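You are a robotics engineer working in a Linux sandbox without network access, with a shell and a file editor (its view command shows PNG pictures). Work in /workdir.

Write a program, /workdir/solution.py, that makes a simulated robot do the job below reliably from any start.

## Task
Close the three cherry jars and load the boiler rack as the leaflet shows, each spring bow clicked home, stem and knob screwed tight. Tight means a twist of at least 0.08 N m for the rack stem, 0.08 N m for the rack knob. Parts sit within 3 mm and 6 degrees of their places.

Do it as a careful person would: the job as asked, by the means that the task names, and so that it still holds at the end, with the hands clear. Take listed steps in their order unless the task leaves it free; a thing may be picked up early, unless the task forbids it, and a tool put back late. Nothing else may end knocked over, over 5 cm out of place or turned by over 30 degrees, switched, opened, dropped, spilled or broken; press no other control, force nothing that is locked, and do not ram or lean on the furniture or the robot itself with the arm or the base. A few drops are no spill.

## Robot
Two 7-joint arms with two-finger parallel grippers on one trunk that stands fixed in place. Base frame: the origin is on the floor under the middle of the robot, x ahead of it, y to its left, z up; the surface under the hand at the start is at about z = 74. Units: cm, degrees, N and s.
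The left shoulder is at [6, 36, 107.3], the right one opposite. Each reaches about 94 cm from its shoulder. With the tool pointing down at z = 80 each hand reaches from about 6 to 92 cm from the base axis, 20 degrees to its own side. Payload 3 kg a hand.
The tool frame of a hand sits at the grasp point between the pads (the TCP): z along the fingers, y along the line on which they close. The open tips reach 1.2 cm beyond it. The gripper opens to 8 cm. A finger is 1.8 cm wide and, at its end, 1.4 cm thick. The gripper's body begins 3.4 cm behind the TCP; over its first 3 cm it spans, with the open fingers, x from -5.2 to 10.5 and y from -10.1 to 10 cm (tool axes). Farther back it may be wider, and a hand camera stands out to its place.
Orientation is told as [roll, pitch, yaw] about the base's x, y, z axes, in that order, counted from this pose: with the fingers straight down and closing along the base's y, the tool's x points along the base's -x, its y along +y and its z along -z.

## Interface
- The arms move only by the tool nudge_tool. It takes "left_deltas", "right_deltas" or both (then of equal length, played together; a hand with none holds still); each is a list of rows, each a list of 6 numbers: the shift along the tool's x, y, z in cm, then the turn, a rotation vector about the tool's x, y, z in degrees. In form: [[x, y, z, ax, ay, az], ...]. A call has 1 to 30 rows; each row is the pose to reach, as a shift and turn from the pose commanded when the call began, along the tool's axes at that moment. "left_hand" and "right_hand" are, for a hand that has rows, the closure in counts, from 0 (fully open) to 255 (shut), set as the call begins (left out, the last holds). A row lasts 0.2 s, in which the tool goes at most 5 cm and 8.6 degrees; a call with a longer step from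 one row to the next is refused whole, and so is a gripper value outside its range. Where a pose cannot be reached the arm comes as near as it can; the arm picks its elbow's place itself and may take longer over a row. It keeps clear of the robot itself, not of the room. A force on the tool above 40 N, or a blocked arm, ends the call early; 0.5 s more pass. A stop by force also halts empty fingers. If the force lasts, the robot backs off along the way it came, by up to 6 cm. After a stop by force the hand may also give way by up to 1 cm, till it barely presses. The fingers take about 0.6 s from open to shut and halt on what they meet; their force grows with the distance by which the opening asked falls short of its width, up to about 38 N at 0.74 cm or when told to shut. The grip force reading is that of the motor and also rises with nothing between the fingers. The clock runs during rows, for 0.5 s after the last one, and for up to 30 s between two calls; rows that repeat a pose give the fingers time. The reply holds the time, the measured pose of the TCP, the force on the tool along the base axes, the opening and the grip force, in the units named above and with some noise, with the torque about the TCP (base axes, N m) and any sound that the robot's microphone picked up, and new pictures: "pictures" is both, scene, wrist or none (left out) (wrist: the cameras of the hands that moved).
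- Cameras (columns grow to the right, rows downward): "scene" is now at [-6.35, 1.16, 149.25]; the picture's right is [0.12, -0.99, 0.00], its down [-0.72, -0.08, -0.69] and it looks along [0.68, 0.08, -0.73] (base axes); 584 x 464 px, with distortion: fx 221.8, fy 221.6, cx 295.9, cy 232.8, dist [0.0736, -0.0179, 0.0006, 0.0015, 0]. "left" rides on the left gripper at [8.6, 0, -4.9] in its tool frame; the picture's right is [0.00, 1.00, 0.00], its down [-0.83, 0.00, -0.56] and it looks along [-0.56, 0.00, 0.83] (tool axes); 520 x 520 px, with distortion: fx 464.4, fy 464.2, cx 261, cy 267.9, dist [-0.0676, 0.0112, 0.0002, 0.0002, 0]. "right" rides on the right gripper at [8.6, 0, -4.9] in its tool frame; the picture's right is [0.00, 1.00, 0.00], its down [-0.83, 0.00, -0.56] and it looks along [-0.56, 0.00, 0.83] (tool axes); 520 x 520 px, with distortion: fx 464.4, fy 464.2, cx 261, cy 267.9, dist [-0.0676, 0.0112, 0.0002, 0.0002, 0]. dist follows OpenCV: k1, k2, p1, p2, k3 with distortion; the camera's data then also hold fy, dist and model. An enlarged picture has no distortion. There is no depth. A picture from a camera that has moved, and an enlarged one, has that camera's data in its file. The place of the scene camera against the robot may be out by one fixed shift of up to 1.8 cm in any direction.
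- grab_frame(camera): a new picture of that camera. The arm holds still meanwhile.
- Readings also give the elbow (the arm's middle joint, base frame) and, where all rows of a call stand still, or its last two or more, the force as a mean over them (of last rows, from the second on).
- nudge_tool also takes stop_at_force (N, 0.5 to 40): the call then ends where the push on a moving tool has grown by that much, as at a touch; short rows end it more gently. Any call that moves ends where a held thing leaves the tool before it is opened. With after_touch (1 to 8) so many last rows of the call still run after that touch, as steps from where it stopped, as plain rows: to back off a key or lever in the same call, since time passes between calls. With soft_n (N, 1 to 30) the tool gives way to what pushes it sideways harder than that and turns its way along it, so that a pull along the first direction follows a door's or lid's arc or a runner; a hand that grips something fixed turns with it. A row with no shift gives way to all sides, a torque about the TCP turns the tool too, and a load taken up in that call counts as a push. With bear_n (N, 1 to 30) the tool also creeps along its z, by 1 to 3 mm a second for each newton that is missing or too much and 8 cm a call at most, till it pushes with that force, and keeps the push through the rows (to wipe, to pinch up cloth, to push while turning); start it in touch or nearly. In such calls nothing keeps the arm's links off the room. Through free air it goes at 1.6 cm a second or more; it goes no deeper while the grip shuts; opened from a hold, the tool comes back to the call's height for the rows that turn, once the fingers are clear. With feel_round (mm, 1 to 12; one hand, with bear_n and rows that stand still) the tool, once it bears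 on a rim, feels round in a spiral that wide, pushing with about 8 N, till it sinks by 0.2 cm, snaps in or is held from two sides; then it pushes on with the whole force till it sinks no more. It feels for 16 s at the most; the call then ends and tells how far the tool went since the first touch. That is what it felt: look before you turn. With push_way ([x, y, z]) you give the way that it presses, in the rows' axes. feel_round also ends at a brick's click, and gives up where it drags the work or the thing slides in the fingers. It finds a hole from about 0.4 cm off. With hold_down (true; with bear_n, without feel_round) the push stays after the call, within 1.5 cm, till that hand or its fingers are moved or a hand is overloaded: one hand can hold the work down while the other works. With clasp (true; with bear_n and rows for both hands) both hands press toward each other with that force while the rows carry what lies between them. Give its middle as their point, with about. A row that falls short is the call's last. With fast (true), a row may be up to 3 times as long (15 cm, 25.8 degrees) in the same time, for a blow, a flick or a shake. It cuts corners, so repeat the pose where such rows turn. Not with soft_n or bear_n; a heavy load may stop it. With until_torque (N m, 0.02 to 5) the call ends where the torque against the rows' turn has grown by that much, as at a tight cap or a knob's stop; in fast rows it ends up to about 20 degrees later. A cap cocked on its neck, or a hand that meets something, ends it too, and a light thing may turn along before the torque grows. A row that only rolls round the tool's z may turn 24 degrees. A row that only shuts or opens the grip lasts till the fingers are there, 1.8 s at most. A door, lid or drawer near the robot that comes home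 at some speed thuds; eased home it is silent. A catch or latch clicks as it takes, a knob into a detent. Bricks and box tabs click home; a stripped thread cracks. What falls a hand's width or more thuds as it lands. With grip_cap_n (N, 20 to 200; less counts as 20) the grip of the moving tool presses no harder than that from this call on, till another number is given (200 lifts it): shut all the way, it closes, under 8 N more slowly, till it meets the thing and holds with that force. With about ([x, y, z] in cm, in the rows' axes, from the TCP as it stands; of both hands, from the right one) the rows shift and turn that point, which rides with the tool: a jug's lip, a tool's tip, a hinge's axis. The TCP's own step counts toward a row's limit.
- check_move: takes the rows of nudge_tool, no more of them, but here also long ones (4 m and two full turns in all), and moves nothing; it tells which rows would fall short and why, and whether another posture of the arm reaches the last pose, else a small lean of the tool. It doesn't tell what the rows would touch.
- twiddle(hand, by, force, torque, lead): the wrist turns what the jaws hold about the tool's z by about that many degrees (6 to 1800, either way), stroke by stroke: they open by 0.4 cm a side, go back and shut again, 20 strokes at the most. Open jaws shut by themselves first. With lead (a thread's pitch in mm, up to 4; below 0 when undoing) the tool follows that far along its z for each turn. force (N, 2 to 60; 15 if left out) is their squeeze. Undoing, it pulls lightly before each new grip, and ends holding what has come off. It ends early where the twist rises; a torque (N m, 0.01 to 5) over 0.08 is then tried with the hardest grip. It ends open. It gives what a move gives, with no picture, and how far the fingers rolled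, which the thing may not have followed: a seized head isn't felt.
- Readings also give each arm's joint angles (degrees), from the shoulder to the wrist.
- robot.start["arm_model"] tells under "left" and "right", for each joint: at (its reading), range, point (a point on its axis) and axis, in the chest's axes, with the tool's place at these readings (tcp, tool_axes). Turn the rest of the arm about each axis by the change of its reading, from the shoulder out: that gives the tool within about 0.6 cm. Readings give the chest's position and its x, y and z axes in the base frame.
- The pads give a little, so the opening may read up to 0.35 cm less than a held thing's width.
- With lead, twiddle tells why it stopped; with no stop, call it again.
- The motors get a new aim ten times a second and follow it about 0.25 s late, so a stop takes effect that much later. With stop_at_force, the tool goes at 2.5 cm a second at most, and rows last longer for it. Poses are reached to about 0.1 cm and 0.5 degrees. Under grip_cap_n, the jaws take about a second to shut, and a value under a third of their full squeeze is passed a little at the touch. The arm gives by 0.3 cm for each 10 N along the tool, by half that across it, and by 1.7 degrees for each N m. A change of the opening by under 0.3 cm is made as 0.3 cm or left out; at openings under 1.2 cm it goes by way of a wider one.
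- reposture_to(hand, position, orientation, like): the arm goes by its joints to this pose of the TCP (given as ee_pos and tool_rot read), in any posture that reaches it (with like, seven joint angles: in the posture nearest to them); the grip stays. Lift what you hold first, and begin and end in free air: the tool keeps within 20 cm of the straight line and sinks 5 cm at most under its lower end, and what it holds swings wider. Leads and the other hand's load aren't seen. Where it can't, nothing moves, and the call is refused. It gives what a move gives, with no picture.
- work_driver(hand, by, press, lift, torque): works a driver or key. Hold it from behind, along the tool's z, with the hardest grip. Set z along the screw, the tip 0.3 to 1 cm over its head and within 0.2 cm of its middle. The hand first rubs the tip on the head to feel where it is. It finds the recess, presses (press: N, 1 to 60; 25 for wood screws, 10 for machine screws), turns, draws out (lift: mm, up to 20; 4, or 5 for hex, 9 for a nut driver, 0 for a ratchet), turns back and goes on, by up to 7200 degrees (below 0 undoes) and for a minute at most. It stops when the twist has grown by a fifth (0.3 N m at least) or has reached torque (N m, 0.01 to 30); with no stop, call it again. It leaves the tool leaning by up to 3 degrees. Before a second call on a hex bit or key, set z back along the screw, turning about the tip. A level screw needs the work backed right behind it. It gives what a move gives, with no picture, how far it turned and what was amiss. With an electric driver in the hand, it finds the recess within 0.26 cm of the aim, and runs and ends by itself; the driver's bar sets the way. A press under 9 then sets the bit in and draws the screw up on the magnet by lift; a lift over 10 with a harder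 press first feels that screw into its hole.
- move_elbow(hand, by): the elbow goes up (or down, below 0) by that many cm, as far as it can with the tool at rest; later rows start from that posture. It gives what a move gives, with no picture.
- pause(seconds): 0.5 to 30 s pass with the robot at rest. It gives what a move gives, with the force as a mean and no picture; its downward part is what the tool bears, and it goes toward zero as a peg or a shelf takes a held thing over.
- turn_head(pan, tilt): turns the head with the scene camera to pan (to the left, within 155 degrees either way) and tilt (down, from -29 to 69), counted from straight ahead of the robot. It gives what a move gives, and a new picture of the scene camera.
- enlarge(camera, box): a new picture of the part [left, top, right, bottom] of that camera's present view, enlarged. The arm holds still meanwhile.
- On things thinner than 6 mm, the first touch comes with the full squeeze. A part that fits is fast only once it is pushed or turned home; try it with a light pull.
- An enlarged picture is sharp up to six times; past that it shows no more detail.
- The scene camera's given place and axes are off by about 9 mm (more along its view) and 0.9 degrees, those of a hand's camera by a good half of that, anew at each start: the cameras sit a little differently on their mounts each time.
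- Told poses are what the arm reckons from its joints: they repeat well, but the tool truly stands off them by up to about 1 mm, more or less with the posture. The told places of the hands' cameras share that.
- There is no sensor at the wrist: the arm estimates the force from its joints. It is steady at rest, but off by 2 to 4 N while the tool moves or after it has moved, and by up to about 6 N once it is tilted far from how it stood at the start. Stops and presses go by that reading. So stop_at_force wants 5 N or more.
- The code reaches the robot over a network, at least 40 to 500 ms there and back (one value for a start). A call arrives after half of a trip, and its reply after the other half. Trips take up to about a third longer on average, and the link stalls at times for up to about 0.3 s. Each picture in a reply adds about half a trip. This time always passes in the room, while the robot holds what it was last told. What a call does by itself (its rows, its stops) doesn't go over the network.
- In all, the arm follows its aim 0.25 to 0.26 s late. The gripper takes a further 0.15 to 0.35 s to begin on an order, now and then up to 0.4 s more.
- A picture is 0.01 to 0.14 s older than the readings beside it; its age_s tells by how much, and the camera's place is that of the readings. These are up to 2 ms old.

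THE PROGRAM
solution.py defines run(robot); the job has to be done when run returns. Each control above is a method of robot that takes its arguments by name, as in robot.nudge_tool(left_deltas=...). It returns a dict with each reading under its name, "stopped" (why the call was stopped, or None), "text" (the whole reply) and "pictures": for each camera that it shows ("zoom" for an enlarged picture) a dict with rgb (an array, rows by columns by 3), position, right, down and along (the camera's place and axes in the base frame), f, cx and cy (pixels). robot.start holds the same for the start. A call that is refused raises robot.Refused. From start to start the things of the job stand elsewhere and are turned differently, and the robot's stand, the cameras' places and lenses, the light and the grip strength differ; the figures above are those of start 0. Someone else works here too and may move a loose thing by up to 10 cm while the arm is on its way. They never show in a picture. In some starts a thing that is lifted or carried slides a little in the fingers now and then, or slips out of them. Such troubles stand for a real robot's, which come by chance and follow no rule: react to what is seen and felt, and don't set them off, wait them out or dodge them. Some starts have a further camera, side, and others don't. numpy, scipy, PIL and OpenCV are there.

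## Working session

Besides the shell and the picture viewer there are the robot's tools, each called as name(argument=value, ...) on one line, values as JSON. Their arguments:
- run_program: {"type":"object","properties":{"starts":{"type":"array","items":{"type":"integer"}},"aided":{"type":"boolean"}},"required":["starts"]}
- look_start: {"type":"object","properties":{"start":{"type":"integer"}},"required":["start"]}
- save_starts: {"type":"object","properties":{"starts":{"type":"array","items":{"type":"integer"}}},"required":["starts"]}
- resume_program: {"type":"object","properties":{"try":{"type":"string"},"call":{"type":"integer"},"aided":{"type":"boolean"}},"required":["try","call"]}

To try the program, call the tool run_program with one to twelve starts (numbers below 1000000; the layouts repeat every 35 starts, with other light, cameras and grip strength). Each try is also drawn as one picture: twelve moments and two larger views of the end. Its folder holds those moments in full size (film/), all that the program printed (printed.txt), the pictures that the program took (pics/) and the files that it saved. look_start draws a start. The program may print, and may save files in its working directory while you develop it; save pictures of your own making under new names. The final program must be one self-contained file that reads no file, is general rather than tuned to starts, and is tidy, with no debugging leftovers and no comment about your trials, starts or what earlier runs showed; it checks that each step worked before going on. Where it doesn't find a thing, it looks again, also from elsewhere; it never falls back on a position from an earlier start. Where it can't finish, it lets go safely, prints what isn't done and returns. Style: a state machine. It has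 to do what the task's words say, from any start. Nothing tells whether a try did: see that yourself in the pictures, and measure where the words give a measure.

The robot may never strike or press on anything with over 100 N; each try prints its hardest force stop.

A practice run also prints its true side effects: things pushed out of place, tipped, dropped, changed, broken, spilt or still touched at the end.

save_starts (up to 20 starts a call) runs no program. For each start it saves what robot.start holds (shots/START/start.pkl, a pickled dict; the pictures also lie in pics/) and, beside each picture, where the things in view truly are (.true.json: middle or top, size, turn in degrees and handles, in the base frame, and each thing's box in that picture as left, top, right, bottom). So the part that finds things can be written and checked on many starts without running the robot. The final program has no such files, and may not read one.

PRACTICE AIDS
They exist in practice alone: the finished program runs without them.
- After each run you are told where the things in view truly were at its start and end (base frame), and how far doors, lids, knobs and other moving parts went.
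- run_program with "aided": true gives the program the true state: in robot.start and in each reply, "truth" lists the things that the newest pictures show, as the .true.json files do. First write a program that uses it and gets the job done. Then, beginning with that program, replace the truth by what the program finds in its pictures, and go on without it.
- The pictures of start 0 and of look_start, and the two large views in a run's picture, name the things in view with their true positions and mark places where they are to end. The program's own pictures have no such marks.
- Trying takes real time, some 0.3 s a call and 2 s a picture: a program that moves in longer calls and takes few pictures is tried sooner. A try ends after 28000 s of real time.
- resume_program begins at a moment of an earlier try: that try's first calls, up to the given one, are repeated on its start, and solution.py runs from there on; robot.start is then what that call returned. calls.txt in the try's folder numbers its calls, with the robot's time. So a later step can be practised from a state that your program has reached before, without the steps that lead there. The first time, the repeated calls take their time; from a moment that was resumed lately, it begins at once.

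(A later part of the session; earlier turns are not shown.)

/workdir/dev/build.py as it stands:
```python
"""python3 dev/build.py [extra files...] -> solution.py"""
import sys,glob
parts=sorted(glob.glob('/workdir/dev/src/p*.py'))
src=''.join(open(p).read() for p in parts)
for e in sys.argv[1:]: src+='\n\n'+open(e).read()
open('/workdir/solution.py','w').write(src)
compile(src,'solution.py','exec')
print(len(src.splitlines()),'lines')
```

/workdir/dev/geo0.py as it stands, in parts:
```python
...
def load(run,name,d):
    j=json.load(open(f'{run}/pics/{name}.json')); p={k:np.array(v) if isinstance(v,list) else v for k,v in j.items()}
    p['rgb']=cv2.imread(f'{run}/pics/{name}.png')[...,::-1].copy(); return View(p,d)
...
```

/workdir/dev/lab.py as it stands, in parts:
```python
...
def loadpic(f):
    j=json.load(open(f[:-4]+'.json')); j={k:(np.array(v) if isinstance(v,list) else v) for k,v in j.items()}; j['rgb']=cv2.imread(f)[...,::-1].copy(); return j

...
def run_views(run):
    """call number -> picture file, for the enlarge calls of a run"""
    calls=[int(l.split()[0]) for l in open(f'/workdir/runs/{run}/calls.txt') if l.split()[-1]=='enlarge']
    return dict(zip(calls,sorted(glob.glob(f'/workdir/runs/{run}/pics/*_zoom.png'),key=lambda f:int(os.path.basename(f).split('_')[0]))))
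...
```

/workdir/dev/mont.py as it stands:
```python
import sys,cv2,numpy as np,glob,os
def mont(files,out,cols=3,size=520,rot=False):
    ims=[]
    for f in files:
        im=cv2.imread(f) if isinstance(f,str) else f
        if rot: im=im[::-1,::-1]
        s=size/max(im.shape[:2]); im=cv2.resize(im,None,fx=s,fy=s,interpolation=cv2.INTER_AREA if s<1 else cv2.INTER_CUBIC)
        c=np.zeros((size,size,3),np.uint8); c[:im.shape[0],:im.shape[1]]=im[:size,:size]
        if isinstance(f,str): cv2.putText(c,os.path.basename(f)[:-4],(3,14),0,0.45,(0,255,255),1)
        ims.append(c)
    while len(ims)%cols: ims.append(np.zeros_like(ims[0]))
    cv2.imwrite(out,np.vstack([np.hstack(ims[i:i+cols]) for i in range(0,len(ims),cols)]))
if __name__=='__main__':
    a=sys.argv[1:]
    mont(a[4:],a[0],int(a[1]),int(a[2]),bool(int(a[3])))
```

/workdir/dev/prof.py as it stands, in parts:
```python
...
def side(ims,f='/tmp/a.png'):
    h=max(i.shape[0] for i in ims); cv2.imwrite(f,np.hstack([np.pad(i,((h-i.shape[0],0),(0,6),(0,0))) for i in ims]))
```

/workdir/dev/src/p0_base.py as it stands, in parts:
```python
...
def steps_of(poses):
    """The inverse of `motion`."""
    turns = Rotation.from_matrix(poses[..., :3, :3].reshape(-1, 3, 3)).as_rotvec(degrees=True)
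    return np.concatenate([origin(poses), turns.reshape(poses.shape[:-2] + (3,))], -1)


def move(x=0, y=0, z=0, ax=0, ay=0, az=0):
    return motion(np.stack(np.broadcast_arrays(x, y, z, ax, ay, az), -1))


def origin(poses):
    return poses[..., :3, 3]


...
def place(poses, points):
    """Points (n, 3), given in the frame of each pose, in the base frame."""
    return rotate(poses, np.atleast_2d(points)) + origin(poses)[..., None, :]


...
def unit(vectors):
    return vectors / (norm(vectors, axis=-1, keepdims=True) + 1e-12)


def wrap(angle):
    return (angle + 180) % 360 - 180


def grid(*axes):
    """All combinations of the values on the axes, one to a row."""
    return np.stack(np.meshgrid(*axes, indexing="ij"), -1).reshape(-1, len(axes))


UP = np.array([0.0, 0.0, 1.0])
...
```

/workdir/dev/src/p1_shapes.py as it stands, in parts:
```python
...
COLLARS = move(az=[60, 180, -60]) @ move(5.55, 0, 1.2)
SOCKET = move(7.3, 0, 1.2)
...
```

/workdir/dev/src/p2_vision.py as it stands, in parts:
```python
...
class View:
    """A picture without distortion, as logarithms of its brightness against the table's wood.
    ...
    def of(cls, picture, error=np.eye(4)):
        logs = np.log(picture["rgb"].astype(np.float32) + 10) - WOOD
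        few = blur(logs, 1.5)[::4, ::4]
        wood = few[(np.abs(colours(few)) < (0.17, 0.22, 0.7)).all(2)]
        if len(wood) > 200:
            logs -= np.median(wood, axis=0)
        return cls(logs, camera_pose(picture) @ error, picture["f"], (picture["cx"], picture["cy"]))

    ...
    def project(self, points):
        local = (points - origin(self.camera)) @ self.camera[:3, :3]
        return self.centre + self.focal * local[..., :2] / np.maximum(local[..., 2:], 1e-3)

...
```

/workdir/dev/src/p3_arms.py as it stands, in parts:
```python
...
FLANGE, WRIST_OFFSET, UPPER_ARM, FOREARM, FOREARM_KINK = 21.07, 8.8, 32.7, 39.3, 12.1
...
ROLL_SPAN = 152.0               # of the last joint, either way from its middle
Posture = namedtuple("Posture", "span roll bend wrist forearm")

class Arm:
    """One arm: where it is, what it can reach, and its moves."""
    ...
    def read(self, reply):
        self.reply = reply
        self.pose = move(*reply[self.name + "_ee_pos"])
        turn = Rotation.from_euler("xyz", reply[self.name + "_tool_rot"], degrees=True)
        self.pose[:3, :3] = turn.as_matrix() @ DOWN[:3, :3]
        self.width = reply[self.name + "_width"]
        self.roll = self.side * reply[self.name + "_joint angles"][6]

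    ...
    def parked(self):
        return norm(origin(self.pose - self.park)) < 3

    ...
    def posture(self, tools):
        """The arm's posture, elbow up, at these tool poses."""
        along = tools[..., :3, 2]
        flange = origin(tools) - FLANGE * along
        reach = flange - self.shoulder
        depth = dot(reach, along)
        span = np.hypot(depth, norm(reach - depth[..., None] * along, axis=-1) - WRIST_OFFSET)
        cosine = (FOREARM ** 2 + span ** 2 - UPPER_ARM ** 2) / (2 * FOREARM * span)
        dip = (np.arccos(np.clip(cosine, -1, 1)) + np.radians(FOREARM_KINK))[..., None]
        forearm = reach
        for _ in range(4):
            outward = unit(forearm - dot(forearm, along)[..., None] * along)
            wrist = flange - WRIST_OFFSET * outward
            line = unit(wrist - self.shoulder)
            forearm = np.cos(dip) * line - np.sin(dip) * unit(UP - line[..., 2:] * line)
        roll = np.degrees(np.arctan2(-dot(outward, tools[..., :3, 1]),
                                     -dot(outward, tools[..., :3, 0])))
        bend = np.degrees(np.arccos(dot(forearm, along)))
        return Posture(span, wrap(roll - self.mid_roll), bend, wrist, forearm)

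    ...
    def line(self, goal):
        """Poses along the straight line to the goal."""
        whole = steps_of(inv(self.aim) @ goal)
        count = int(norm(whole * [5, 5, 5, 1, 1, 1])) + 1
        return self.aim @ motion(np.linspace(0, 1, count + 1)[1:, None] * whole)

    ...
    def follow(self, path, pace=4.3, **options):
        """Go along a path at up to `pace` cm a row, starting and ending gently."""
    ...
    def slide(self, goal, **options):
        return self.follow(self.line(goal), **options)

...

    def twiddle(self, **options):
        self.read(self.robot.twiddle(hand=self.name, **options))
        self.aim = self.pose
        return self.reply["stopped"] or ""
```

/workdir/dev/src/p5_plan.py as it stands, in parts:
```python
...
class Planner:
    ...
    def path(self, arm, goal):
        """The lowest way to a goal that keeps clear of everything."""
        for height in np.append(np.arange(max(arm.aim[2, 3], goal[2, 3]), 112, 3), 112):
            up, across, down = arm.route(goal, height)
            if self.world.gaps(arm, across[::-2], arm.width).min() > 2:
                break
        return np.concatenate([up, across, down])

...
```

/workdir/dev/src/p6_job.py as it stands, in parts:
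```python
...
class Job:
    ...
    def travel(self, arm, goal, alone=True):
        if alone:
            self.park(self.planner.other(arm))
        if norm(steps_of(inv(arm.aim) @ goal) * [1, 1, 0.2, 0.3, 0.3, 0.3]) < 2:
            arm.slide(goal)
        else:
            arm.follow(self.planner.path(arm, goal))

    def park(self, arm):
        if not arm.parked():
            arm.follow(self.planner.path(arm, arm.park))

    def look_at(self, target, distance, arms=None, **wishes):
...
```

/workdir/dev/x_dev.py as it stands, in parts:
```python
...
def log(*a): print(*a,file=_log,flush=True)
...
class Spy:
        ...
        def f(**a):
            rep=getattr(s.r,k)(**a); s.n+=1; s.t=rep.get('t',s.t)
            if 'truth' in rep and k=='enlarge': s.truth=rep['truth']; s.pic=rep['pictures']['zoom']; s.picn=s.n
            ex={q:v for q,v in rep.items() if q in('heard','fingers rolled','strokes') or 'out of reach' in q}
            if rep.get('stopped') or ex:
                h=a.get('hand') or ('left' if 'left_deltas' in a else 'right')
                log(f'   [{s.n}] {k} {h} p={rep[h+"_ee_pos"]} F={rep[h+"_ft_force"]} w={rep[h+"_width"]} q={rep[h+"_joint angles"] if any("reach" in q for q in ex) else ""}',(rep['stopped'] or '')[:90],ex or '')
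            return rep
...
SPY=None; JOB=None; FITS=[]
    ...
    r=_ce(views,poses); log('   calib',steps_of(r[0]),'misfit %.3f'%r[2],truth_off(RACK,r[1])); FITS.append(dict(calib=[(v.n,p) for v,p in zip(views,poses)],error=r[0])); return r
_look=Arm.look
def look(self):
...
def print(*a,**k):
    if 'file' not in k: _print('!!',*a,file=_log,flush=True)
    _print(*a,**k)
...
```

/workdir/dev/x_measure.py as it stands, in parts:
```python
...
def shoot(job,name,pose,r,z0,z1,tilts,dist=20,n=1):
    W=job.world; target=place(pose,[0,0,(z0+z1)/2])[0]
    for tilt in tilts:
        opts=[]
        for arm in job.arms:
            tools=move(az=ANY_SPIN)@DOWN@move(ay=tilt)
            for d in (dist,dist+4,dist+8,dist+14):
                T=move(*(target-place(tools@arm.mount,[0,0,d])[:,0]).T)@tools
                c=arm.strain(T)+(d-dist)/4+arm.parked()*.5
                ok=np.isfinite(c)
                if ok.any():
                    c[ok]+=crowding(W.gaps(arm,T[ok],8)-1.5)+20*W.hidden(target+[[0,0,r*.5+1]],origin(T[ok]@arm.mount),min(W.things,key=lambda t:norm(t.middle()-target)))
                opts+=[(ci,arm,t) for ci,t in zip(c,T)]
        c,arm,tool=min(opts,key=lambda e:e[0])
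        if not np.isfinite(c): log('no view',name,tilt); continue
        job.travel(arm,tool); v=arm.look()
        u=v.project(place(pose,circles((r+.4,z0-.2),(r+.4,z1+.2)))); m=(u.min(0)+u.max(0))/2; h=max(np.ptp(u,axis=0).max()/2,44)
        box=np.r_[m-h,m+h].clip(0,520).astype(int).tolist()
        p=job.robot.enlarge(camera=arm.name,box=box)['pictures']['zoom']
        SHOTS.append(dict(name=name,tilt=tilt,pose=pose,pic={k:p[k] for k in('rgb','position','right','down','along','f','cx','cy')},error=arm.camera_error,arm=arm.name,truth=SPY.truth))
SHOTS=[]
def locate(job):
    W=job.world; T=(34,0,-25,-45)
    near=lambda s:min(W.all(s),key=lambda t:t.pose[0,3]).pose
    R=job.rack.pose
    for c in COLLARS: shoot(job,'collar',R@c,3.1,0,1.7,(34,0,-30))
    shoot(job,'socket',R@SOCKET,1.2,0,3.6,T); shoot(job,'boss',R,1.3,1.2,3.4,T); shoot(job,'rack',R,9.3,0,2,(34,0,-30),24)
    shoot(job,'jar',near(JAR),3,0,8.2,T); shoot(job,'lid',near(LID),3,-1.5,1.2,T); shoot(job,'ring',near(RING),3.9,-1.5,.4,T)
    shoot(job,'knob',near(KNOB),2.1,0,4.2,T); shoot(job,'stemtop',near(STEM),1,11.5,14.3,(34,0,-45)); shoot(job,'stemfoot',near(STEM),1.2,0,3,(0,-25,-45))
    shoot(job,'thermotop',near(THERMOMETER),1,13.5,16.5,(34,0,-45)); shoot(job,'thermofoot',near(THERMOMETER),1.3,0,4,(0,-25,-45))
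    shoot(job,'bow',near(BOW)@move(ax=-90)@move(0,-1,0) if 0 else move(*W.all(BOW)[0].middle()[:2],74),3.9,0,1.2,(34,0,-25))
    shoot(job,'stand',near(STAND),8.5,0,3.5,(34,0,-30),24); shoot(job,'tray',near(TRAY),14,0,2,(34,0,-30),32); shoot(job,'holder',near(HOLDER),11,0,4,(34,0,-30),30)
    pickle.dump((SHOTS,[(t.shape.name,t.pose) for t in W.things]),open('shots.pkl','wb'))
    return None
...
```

View /tmp/a.png

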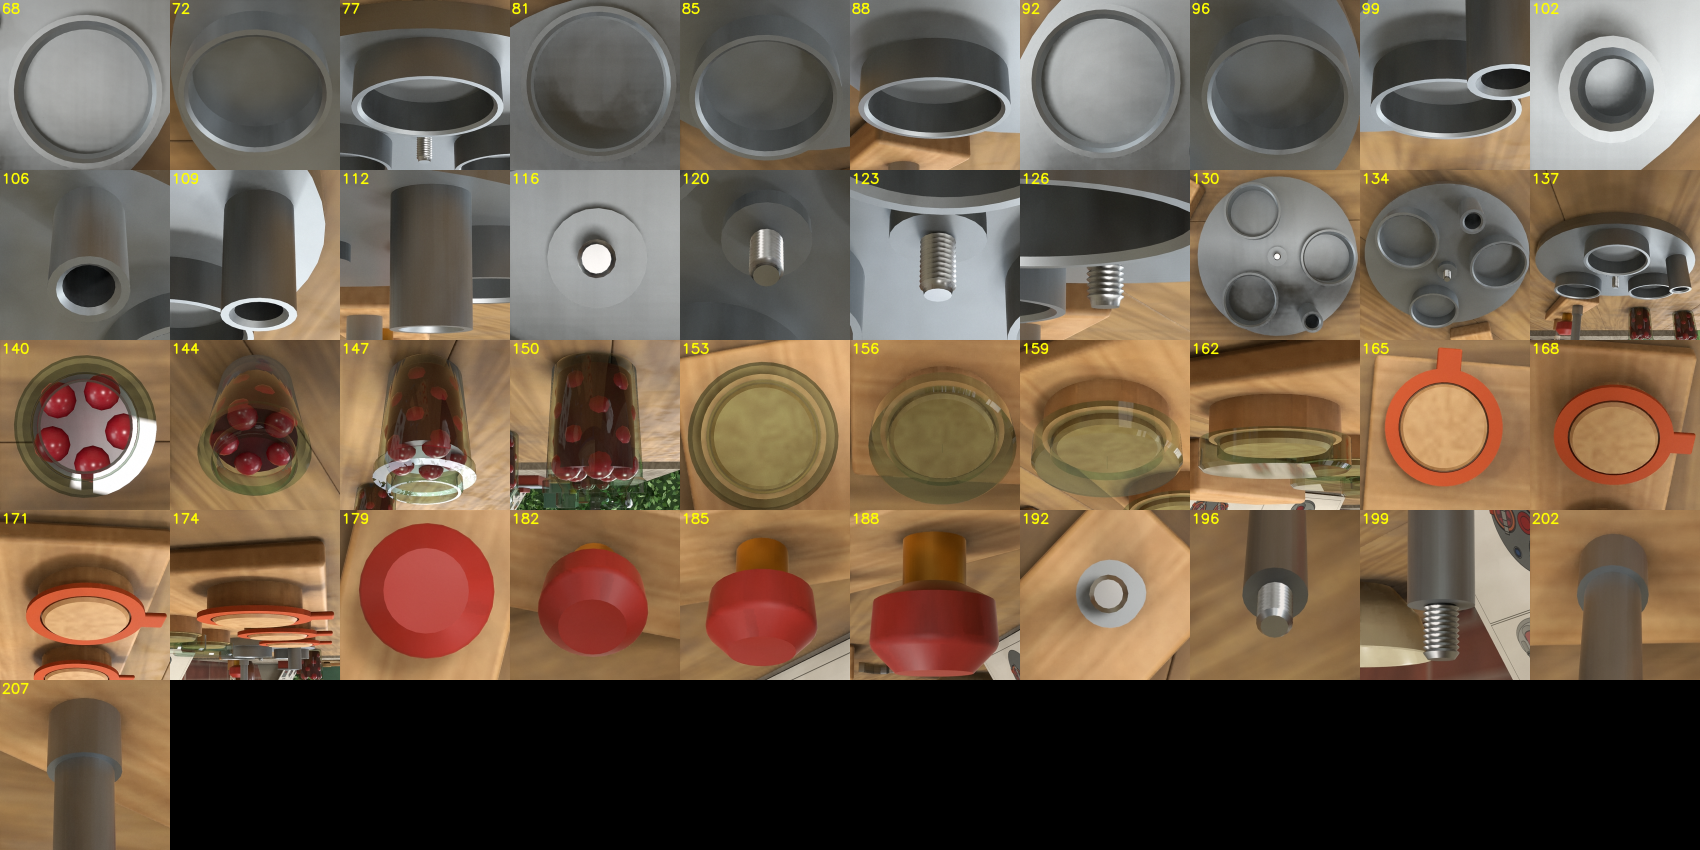

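```bash
cd /workdir; cat > /tmp/m0.py <<'E'
exec(open('/workdir/dev/lab.py').read()); exec(open('/workdir/dev/prof.py').read())
files=run_views('024_start0'); F=pickle.load(open('runs/024_start0/fits.pkl','rb'))
ERR=[f['error'] for f in F if 'calib' in f]
def arm_of(n):
    import re
    j=json.load(open(files[n][:-4]+'.json')); j0=json.load(open(files[n-1][:-4]+'.json'))
    return 0 if abs(j0['f']-444.7)<.05 else 1
def V(n): return View.of(loadpic(files[n]),ERR[arm_of(n)])
R=move(57.92,3.68,74,az=-150.8)
PO=dict(jar=move(41.5,15.7,74),lid=move(55.4,-32.6,76.4),ring=move(46.5,-31.9,76.4,az=175)@move(-.5),knob=move(69,31.4,76),stem=move(65.6,25.3,76))
def plane(n,P,r,z0,z1,k=100,gain=1):
    v=V(n); way=origin(v.camera)-origin(P); side_=unit(np.cross(way,UP))
    rs=np.arange(-r,r,1/k); zs=np.arange(z1,z0,-1/k); pts=origin(P)+rs[None,:,None]*side_+zs[:,None,None]*UP
    im=cv2.remap(cv2.imread(files[n]),v.project(pts).astype(np.float32),None,cv2.INTER_CUBIC); im=(im*float(gain)).clip(0,255).astype(np.uint8)
    for x in np.arange(-int(r*2)/2,r,.5):
        for z in np.arange(int(z0*2)/2,z1,.5): cv2.circle(im,(int(round((x+r)*k)),int(round((z1-z)*k))),2 if x%1==0 and z%1==0 else 1,(0,255,0),-1)
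    for z in range(int(z0),int(z1)+1): cv2.putText(im,str(z),(2,int((z1-z)*k)+5),0,.5,(0,255,255),1)
    return im
E
cat > /tmp/m1.py <<'E'
exec(open('/tmp/m0.py').read())
print([json.load(open(files[n-1][:-4]+'.json'))['f'] for n in (68,81,150,162,188,199)])
side([plane(150,PO['jar'],3.4,-.6,8.9,100,1.5),plane(147,PO['jar'],3.4,-.6,8.9,100,1.3)])
E
python3 /tmp/m1.py
```

```text
[444.7, 444.7, 444.7, 444.7, 444.7, 444.7]
```

View /tmp/a.png

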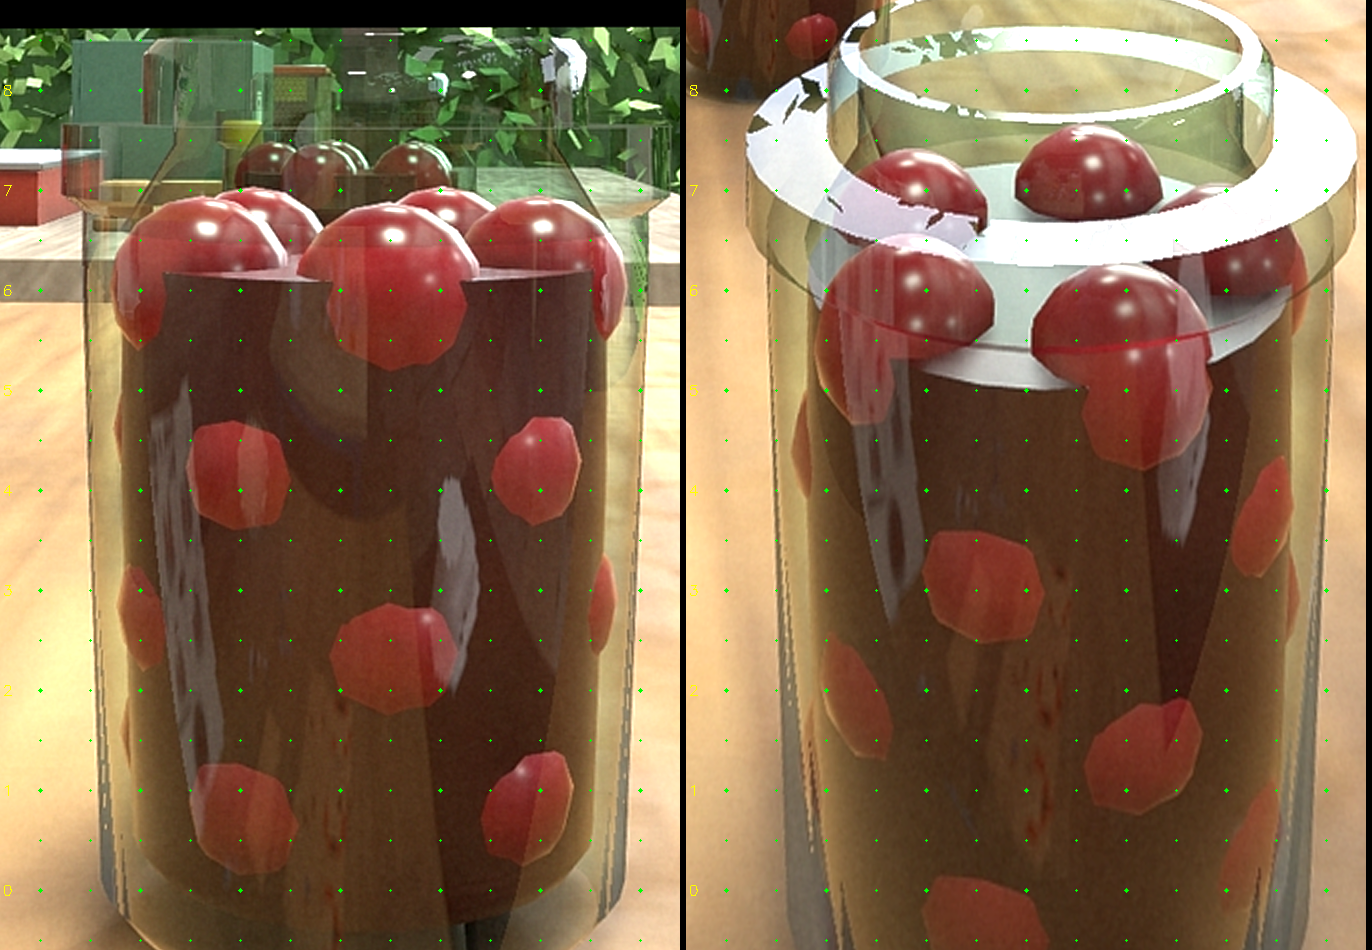

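```bash
cd /workdir; python3 - <<'E'
import re
p='dev/src/p3_arms.py'; s=open(p).read()
s=s.replace('Posture = namedtuple("Posture", "span roll bend wrist forearm")','Posture = namedtuple("Posture", "span roll bend wrist forearm elbow")')
s=s.replace('''        dip = (np.arccos(np.clip(cosine, -1, 1)) + np.radians(FOREARM_KINK))[..., None]
        forearm = reach
''','''        dip, forearm = np.arccos(np.clip(cosine, -1, 1))[..., None], reach
''')
s=s.replace('''            forearm = np.cos(dip) * line - np.sin(dip) * unit(UP - line[..., 2:] * line)
''','''            from_elbow, forearm = (np.cos(angle) * line - np.sin(angle) * unit(UP - line[..., 2:] * line)
                                   for angle in (dip, dip + np.radians(FOREARM_KINK)))
''')
s=s.replace("return Posture(span, wrap(roll - self.mid_roll), bend, wrist, forearm)","return Posture(span, wrap(roll - self.mid_roll), bend, wrist, forearm,\n                       wrist - FOREARM * from_elbow)")
s=s.replace('''    def twiddle(self''','''    def raise_elbow(self):
        """Bring the arm back to the posture that `posture` reckons with."""
        sag = self.posture(self.pose).elbow[2] - self.reply[self.name + "_elbow"][2]
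        if sag > 3:
            self.read(self.robot.move_elbow(hand=self.name, by=float(sag)))
            self.aim = self.pose

    def twiddle(self''')
open(p,'w').write(s)
p='dev/src/p6_job.py'; s=open(p).read()
s=s.replace('''            arm.slide(goal)
        else:
            arm.follow(self.planner.path(arm, goal))
''','''            arm.slide(goal)
        else:
            arm.raise_elbow()
            arm.follow(self.planner.path(arm, goal))
''')
s=s.replace('''        if not arm.parked():
            arm.follow(self.planner.path(arm, arm.park))
''','''        if not arm.parked():
            self.travel(arm, arm.park, alone=False)
''')
open(p,'w').write(s)
p='dev/x_dev.py'; s=open(p).read()
s=s.replace("_look=Arm.look","""_re=Arm.raise_elbow
def raise_elbow(self):
    g=lambda:(self.posture(self.pose).elbow-self.reply[self.name+'_elbow'],self.posture(self.pose).roll+self.mid_roll-self.roll); a=g(); n=SPY.n; p=self.pose; _re(self)
    if SPY.n>n: log(f'   [{SPY.n}] elbow {self.name} off {a[0]} roll {a[1]:.0f} -> {g()[0]} {g()[1]:.0f} moved {steps_of(inv(p)@self.pose)}')
Arm.raise_elbow=raise_elbow
_look=Arm.look""")
open(p,'w').write(s)
p='dev/x_measure.py'; s=open(p).read()
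s=s.replace("truth=SPY.truth))","truth=SPY.truth)); pickle.dump((SHOTS,[(t.shape.name,t.pose) for t in W.things]),open('shots.pkl','wb'))")
open(p,'w').write(s)
E
python3 dev/build.py dev/x_dev.py dev/x_measure.py
```

```text
1675 lines
```

run_program(starts=[35], aided=true)

```text
start 35: the program ran to its end; ended at 1385 s after 631 calls; force stops 0; side effects: none; picture: runs/025_start35/film.png
truly, at the start (base frame, cm): boiler rack middle [57.9, 3.7, 76.3], turned 179.0 degrees; cherry jar middle [42.1, 38.7, 78.1], turned -177.0 degrees; rubber ring middle [47.9, -14.9, 76.5], turned 175.0 degrees; glass lid middle [56.8, -15.7, 77.0], turned -95.0 degrees; cherry jar middle [41.5, 15.7, 78.1], turned -62.0 degrees; rubber ring middle [47.2, -23.4, 76.5], turned 175.0 degrees; glass lid middle [56.1, -24.1, 77.0], turned -95.0 degrees; cherry jar middle [53.3, 35.5, 78.1], turned -82.0 degrees; rubber ring middle [46.5, -31.9, 76.5], turned 175.0 degrees; glass lid middle [55.4, -32.6, 77.0], turned -95.0 degrees; boiler thermometer middle [72.4, 37.5, 84.2], turned -119.0 degrees; spring bow middle [71.2, -37.6, 74.6], turned 117.0 degrees; spring bow middle [74.9, -2.1, 74.6], turned -107.0 degrees; spring bow middle [77.6, -26.1, 74.6], turned 42.0 degrees; rack stem middle [65.6, 25.3, 83.1], turned -119.0 degrees; rack knob middle [69.0, 31.4, 78.1], turned -119.0 degrees
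truly, at the end (base frame, cm): boiler rack middle [57.9, 3.7, 76.3], turned 179.0 degrees; cherry jar middle [42.1, 38.7, 78.1], turned -177.0 degrees; rubber ring middle [47.9, -14.9, 76.5], turned 175.0 degrees; glass lid middle [56.8, -15.7, 77.0], turned -95.0 degrees; cherry jar middle [41.5, 15.7, 78.1], turned -62.0 degrees; rubber ring middle [47.2, -23.4, 76.5], turned 175.0 degrees; glass lid middle [56.1, -24.1, 77.0], turned -95.0 degrees; cherry jar middle [53.3, 35.5, 78.1], turned -82.0 degrees; rubber ring middle [46.5, -31.9, 76.5], turned 175.0 degrees; glass lid middle [55.4, -32.6, 77.0], turned -95.0 degrees; boiler thermometer middle [72.4, 37.5, 84.2], turned -119.0 degrees; spring bow middle [71.2, -37.6, 74.6], turned 117.0 degrees; spring bow middle [74.9, -2.1, 74.6], turned -107.0 degrees; spring bow middle [77.6, -26.1, 74.6], turned 42.0 degrees; rack stem middle [65.6, 25.3, 83.1], turned -119.0 degrees; rack knob middle [69.0, 31.4, 78.1], turned -119.0 degrees
locate: the right arm fell short
locate: the right arm fell short
locate: the right arm fell short
locate: the right arm fell short
locate: the right arm fell short
locate: the right arm fell short
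locate: the right arm fell short
locate: the right arm fell short
locate: the right arm fell short
let_go: the right arm fell short
let_go: the right arm fell short
Not in place: 3 x jar, 3 x ring, 3 x lid, 3 x bow, 1 x stem, 1 x knob, 1 x thermometer.
```

```bash
cd /workdir; grep -E "elbow|reach|calib " runs/025_start35/log.txt | sed 's/left hand out of reach, approached as far as the arm can//; s/right hand out of reach, approached as far as the arm can//' | cut -c1-250 | head -24; python3 -c "
import pickle
S,W=pickle.load(open('runs/025_start35/shots.pkl','rb'))
import collections
print(collections.Counter((s['name'],s['tilt']) for s in S))"
```

```text
   calib [-0.34 -0.16  0.12  0.46  0.1   0.16] misfit 0.081 err=[0.02 0.1  0.05] dyaw=-0.2 tilt=0.0/0
   calib [-0.61  0.07 -0.64 -0.2  -0.17  0.58] misfit 0.075 err=[-0.03 -0.03  0.05] dyaw=-0.1 tilt=0.0/0
   [76] elbow right off [13.62 12.66  5.22] roll 27 -> [5.16 3.78 0.6 ] 9 moved [ 0.01 -0.03  0.02  0.   -0.   -0.  ]
   [108] elbow right off [ 20.13 -15.05  14.93] roll -78 -> [ 4.88 -3.48  1.84] -12 moved [ 0.09 -0.02  0.04  0.07  0.22  0.04]
   [118] nudge_tool right p=[51.49, -1.74, 85.77] F=[0.8, 0.8, 2.1] w=8.0 q=[76.6, 38.0, -52.2, 133.4, -56.5, -32.9, -208.8]  {'': 'row 4 (row 4: joint 6, 7 at its end (1 is at the shoulder); short by 0.2 cm and 6.0 degrees)'}
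   [121] move_elbow right p=[48.24, -4.17, 91.51] F=[0.5, -0.2, 1.2] w=8.0 q=[86.2, 23.2, -62.7, 142.4, -64.2, -26.3, -209.2]  {'': 'row 1'}
   [121] elbow right off [ 7.68 -3.74  6.64] roll -110 -> [ 7.73 -3.78  6.57] -109 moved [-0.   -0.01 -0.01  0.1   0.   -0.  ]
   [147] elbow right off [ 9.37 -6.12  3.34] roll -24 -> [ 3.46 -1.66  1.45] -8 moved [ 0.03  0.05 -0.03 -0.1  -0.15 -0.24]
   [172] elbow right off [ 19.26 -14.67  13.55] roll -76 -> [ 3.47 -2.15  1.61] -8 moved [ 0.08 -0.05 -0.01 -0.23  0.19 -0.09]
   [182] nudge_tool right p=[51.5, -1.69, 85.84] F=[0.3, 1.1, 0.3] w=8.0 q=[77.0, 38.2, -52.7, 133.3, -56.8, -33.1, -208.2]  {'': 'row 4 (row 4: joint 6, 7 at its end (1 is at the shoulder); short by 0.2 cm and 6.0 degrees)'}
   [185] move_elbow right p=[48.25, -4.21, 91.4] F=[1.3, 0.9, 1.7] w=8.0 q=[86.4, 23.6, -62.9, 142.5, -63.8, -26.8, -209.3]  {'': 'row 1'}
   [185] elbow right off [ 7.8  -3.91  6.74] roll -111 -> [ 7.79 -3.9   6.74] -111 moved [ 0.01 -0.   -0.   -0.    0.   -0.  ]
   [190] elbow right off [ 8.24 -7.16  3.11] roll -22 -> [ 3.87 -2.95  1.53] -9 moved [ 0.03  0.03  0.07  0.01  0.03 -0.04]
   [236] elbow right off [ 19.28 -14.64  13.52] roll -76 -> [ 4.6  -3.15  1.82] -11 moved [ 0.13 -0.04 -0.03 -0.09  0.1  -0.21]
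   [246] nudge_tool right p=[51.47, -1.62, 85.75] F=[0.9, -0.1, 2.4] w=8.0 q=[77.1, 38.1, -52.6, 133.2, -57.1, -32.6, -207.9]  {'': 'row 4 (row 4: joint 6, 7 at its end (1 is at the shoulder); short by 0.3 cm and 6.0 degrees)'}
   [249] move_elbow right p=[48.2, -4.17, 91.46] F=[0.3, 1.3, 1.5] w=8.0 q=[86.8, 23.6, -63.2, 142.4, -64.2, -26.5, -208.8]  {'': 'row 1'}
   [249] elbow right off [ 7.68 -3.78  6.67] roll -112 -> [ 7.68 -3.79  6.67] -112 moved [-0.    0.01 -0.01  0.   -0.    0.  ]
   [254] elbow right off [ 8.38 -7.32  3.18] roll -22 -> [ 3.97 -3.06  1.5 ] -9 moved [ 0.12 -0.02 -0.06  0.04 -0.   -0.07]
   [300] elbow right off [ 19.38 -14.75  13.81] roll -76 -> [ 3.46 -2.07  1.53] -8 moved [ 0.03  0.07 -0.02 -0.29  0.01 -0.07]
   [310] nudge_tool right p=[51.48, -1.7, 85.82] F=[1.4, 1.1, 1.3] w=8.0 q=[77.0, 38.1, -52.5, 133.5, -56.1, -33.1, -208.8]  {'': 'row 4 (row 4: joint 6, 7 at its end (1 is at the shoulder); short by 0.3 cm and 6.0 degrees)'}
   [313] move_elbow right p=[48.21, -4.19, 91.53] F=[2.0, 0.5, 2.0] w=8.0 q=[87.0, 23.6, -63.4, 142.7, -63.7, -26.7, -209.3]  {'': 'row 1'}
   [313] elbow right off [ 7.73 -3.9   6.69] roll -112 -> [ 7.73 -3.91  6.7 ] -112 moved [-0.01  0.01 -0.01  0.   -0.   -0.  ]
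   [363] elbow right off [ 19.42 -14.62  13.76] roll -76 -> [ 2.55 -1.28  1.47] -6 moved [ 0.12 -0.01 -0.01  0.06 -0.08 -0.09]
   [373] nudge_tool right p=[51.47, -1.7, 85.77] F=[1.0, 0.9, 2.6] w=8.0 q=[76.5, 37.6, -52.0, 133.4, -56.9, -32.2, -208.5]  {'': 'row 4 (row 4: joint 6, 7 at its end (1 is at the shoulder); short by 0.2 cm and 6.0 degrees)'}
Counter({('collar', 34): 27, ('collar', 0): 27, ('collar', -30): 27, ('socket', 34): 9, ('socket', 0): 9, ('socket', -25): 9, ('socket', -45): 9, ('boss', 34): 9, ('boss', 0): 9, ('boss', -25): 9})
```

```bash
cd /workdir; cp runs/025_start35/shots.pkl dev/shots35a.pkl; python3 - <<'E'
import pickle
S,W=pickle.load(open('dev/shots35a.pkl','rb')); pickle.dump((S[:16],W),open('dev/shots35a.pkl','wb'))
p='dev/x_measure.py'; s=open(p).read()
s=s.replace("                ok=np.isfinite(c)\n","                c[arm.posture(T).bend<40]=np.inf; c[abs(arm.posture(T).roll)>120]=np.inf; ok=np.isfinite(c)\n")
s=s.replace("    for c in COLLARS: shoot(job,'collar',R@c,3.1,0,1.7,(34,0,-30))\n","")
s=s.replace("shoot(job,'socket',R@SOCKET,1.2,0,3.6,T); shoot(job,'boss',R,1.3,1.2,3.4,T); ","")
s=s.replace("    W=job.world; T=(34,0,-25,-45)\n","    W=job.world; T=(34,0,-25,-45)\n    if SHOTS: return None\n")
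open(p,'w').write(s)
E
rm -rf runs/025_start35/pics runs/025_start35/shots.pkl; python3 dev/build.py dev/x_dev.py dev/x_measure.py; df -h /workdir | tail -1
```

```text
1675 lines
/dev/vda        252G  2.4G   79G   3% /
```

run_program(starts=[35], aided=true)

```text
start 35: the program ran to its end; ended at 536 s after 221 calls; force stops 0; side effects: none; picture: runs/026_start35/film.png
truly, at the start (base frame, cm): boiler rack middle [57.9, 3.7, 76.3], turned 179.0 degrees; cherry jar middle [42.1, 38.7, 78.1], turned -177.0 degrees; rubber ring middle [47.9, -14.9, 76.5], turned 175.0 degrees; glass lid middle [56.8, -15.7, 77.0], turned -95.0 degrees; cherry jar middle [41.5, 15.7, 78.1], turned -62.0 degrees; rubber ring middle [47.2, -23.4, 76.5], turned 175.0 degrees; glass lid middle [56.1, -24.1, 77.0], turned -95.0 degrees; cherry jar middle [53.3, 35.5, 78.1], turned -82.0 degrees; rubber ring middle [46.5, -31.9, 76.5], turned 175.0 degrees; glass lid middle [55.4, -32.6, 77.0], turned -95.0 degrees; boiler thermometer middle [72.4, 37.5, 84.2], turned -119.0 degrees; spring bow middle [71.2, -37.6, 74.6], turned 117.0 degrees; spring bow middle [74.9, -2.1, 74.6], turned -107.0 degrees; spring bow middle [77.6, -26.1, 74.6], turned 42.0 degrees; rack stem middle [65.6, 25.3, 83.1], turned -119.0 degrees; rack knob middle [69.0, 31.4, 78.1], turned -119.0 degrees
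truly, at the end (base frame, cm): boiler rack middle [57.9, 3.7, 76.3], turned 179.0 degrees; cherry jar middle [42.1, 38.7, 78.1], turned -177.0 degrees; rubber ring middle [47.9, -14.9, 76.5], turned 175.0 degrees; glass lid middle [56.8, -15.7, 77.0], turned -95.0 degrees; cherry jar middle [41.5, 15.7, 78.1], turned -62.0 degrees; rubber ring middle [47.2, -23.4, 76.5], turned 175.0 degrees; glass lid middle [56.1, -24.1, 77.0], turned -95.0 degrees; cherry jar middle [53.3, 35.5, 78.1], turned -82.0 degrees; rubber ring middle [46.5, -31.9, 76.5], turned 175.0 degrees; glass lid middle [55.4, -32.6, 77.0], turned -95.0 degrees; boiler thermometer middle [72.4, 37.5, 84.2], turned -119.0 degrees; spring bow middle [71.2, -37.6, 74.6], turned 117.0 degrees; spring bow middle [74.9, -2.1, 74.6], turned -107.0 degrees; spring bow middle [77.6, -26.1, 74.6], turned 42.0 degrees; rack stem middle [65.6, 25.3, 83.1], turned -119.0 degrees; rack knob middle [69.0, 31.4, 78.1], turned -119.0 degrees
Not in place: 3 x jar, 3 x ring, 3 x lid, 3 x bow, 1 x stem, 1 x knob, 1 x thermometer.
```

```bash
cd /workdir
cat > dev/m0.py <<'E'
exec(open('/workdir/dev/lab.py').read()); exec(open('/workdir/dev/prof.py').read())
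S=pickle.load(open('/workdir/dev/shots35a.pkl','rb'))[0]; S2,WW=pickle.load(open('/workdir/runs/026_start35/shots.pkl','rb')); S=S+S2
def V(s): return View.of(s['pic'],s['error'])
def get(name,tilt=None): return [s for s in S if s['name']==name and tilt in (None,s['tilt'])]
def plane(s,r,z0,z1,k=100,gain=1,P=None):
    P=s['pose'] if P is None else P
    v=V(s); way=origin(v.camera)-origin(P); side_=unit(np.cross(way,UP))
    rs=np.arange(-r,r,1/k); zs=np.arange(z1,z0,-1/k); pts=origin(P)+rs[None,:,None]*side_+zs[:,None,None]*UP
    im=cv2.remap(s['pic']['rgb'][...,::-1].copy(),v.project(pts).astype(np.float32),None,cv2.INTER_CUBIC); im=(im*float(gain)).clip(0,255).astype(np.uint8)
    for x in np.arange(-int(r*2)/2,r,.5):
        for z in np.arange(int(z0*2)/2,z1,.5): cv2.circle(im,(int(round((x+r)*k)),int(round((z1-z)*k))),2 if x%1==0 and z%1==0 else 1,(0,255,0),-1)
    for z in range(int(z0),int(z1)+1): cv2.putText(im,str(z),(2,int((z1-z)*k)+5),0,.5,(0,255,255),1)
    return im
def top(s,r,z,k=100,gain=1,P=None):
    P=s['pose'] if P is None else P
    v=V(s); a=np.arange(-r,r,1/k); pts=place(P,np.c_[grid(-a,a)[:,::-1],np.full(len(a)**2,z)]).reshape(len(a),len(a),3)
    im=cv2.remap(s['pic']['rgb'][...,::-1].copy(),v.project(pts).astype(np.float32),None,cv2.INTER_CUBIC); im=(im*float(gain)).clip(0,255).astype(np.uint8)
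    st=.5 if r<6 else 1
    for x in np.arange(-int(r),r,st):
        for y in np.arange(-int(r),r,st): cv2.circle(im,(int(round((x+r)*k)),int(round((r-y)*k))),2 if x%(2*st)==0 and y%(2*st)==0 else 1,(0,255,0) if x and y else (0,0,255),-1)
    return im
E
cat > /tmp/m1.py <<'E'
exec(open('/workdir/dev/m0.py').read())
print([(s['name'],s['tilt'],s['arm'][0]) for s in S])
side([plane(get('jar',-45)[0],3.4,-.6,8.9,90,1.5),plane(get('knob',-45)[0],2.4,-.6,4.6,100,1.3),np.vstack([plane(get('lid',-45)[0],3.4,-2,1.8,90,1.3),plane(get('ring',-45)[0],3.4,-2.5,1,90,1.3)])])
E
python3 /tmp/m1.py
```

```text
[('collar', 34, 'l'), ('collar', 0, 'l'), ('collar', -30, 'l'), ('collar', 34, 'l'), ('collar', 0, 'l'), ('collar', -30, 'r'), ('collar', 34, 'r'), ('collar', 0, 'r'), ('collar', -30, 'r'), ('socket', 34, 'r'), ('socket', 0, 'r'), ('socket', -25, 'r'), ('socket', -45, 'r'), ('boss', 34, 'r'), ('boss', 0, 'r'), ('boss', -25, 'r'), ('rack', 34, 'l'), ('rack', 0, 'l'), ('rack', -30, 'r'), ('jar', 34, 'r'), ('jar', 0, 'r'), ('jar', -25, 'r'), ('jar', -45, 'r'), ('lid', 34, 'r'), ('lid', 0, 'r'), ('lid', -25, 'r'), ('lid', -45, 'r'), ('ring', 34, 'r'), ('ring', 0, 'l'), ('ring', -25, 'l'), ('ring', -45, 'r'), ('knob', 34, 'l'), ('knob', 0, 'l'), ('knob', -25, 'l'), ('knob', -45, 'l'), ('stemtop', 34, 'l'), ('stemtop', 0, 'l'), ('stemtop', -45, 'l'), ('stemfoot', 0, 'l'), ('stemfoot', -25, 'r'), ('stemfoot', -45, 'r'), ('thermotop', 34, 'l'), ('thermotop', 0, 'l'), ('thermotop', -45, 'l'), ('thermofoot', 0, 'l'), ('thermofoot', -25, 'l'), ('thermofoot', -45, 'l'), ('bow', 34, 'r'), ('bow', 0, 'r'), ('bow', -25, 'r'), ('stand', 34, 'r'), ('stand', 0, 'r'), ('stand', -30, 'r'), ('tray', 34, 'r'), ('tray', 0, 'r'), ('tray', -30, 'r'), ('holder', 34, 'l'), ('holder', 0, 'l'), ('holder',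 -30, 'l')]
```

View /tmp/a.png

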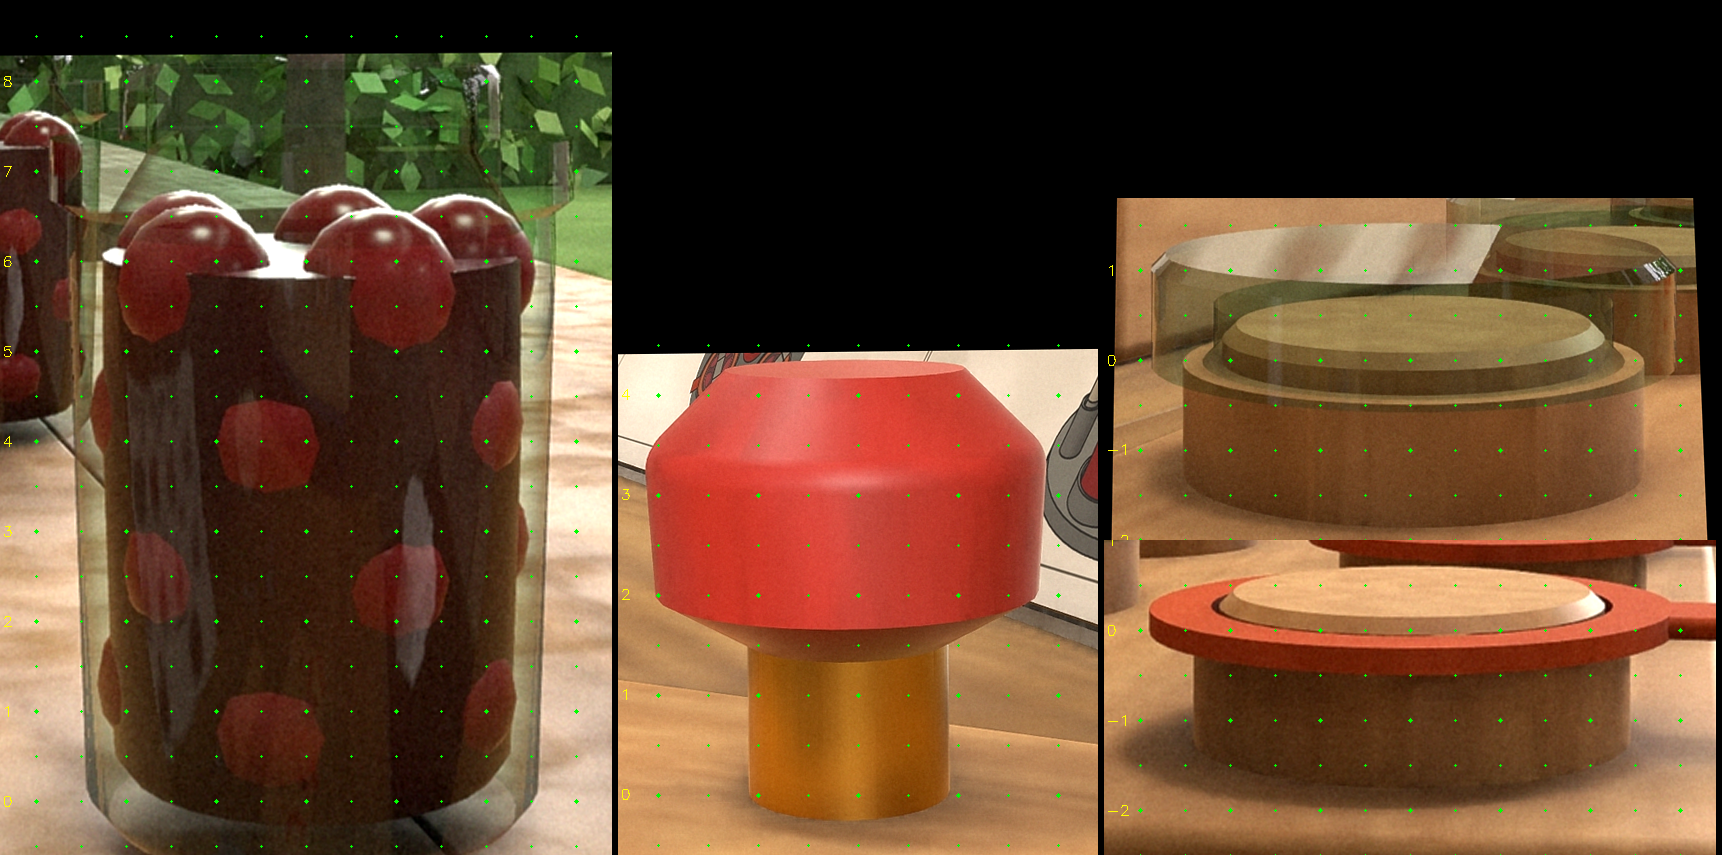

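```bash
cd /workdir; cat > /tmp/m1.py <<'E'
exec(open('/workdir/dev/m0.py').read())
a=[plane(get('stemtop',-45)[0],1.3,11.5,14.7,120,1.3),plane(get('stemfoot',-45)[0],1.5,-.6,3,120,1.3),plane(get('thermotop',-45)[0],1.3,13.2,16.8,120,1.3),plane(get('thermofoot',-45)[0],1.6,-.8,4.4,90,1.3),plane(get('socket',-45)[0],1.4,-.4,4,110,1.3)]
b=[top(get('collar',34)[0],3.3,1.6,75),top(get('lid',34)[0],3.3,.6,75),top(get('ring',34)[0],4.2,.2,70)]
side(a,'/tmp/a1.png'); side(b,'/tmp/a2.png'); A,B=cv2.imread('/tmp/a1.png'),cv2.imread('/tmp/a2.png'); w=max(A.shape[1],B.shape[1])
cv2.imwrite('/tmp/a.png',np.vstack([np.pad(i,((0,0),(0,w-i.shape[1]),(0,0))) for i in (A,B)]))
E
python3 /tmp/m1.py
```

```text
(no output)
```

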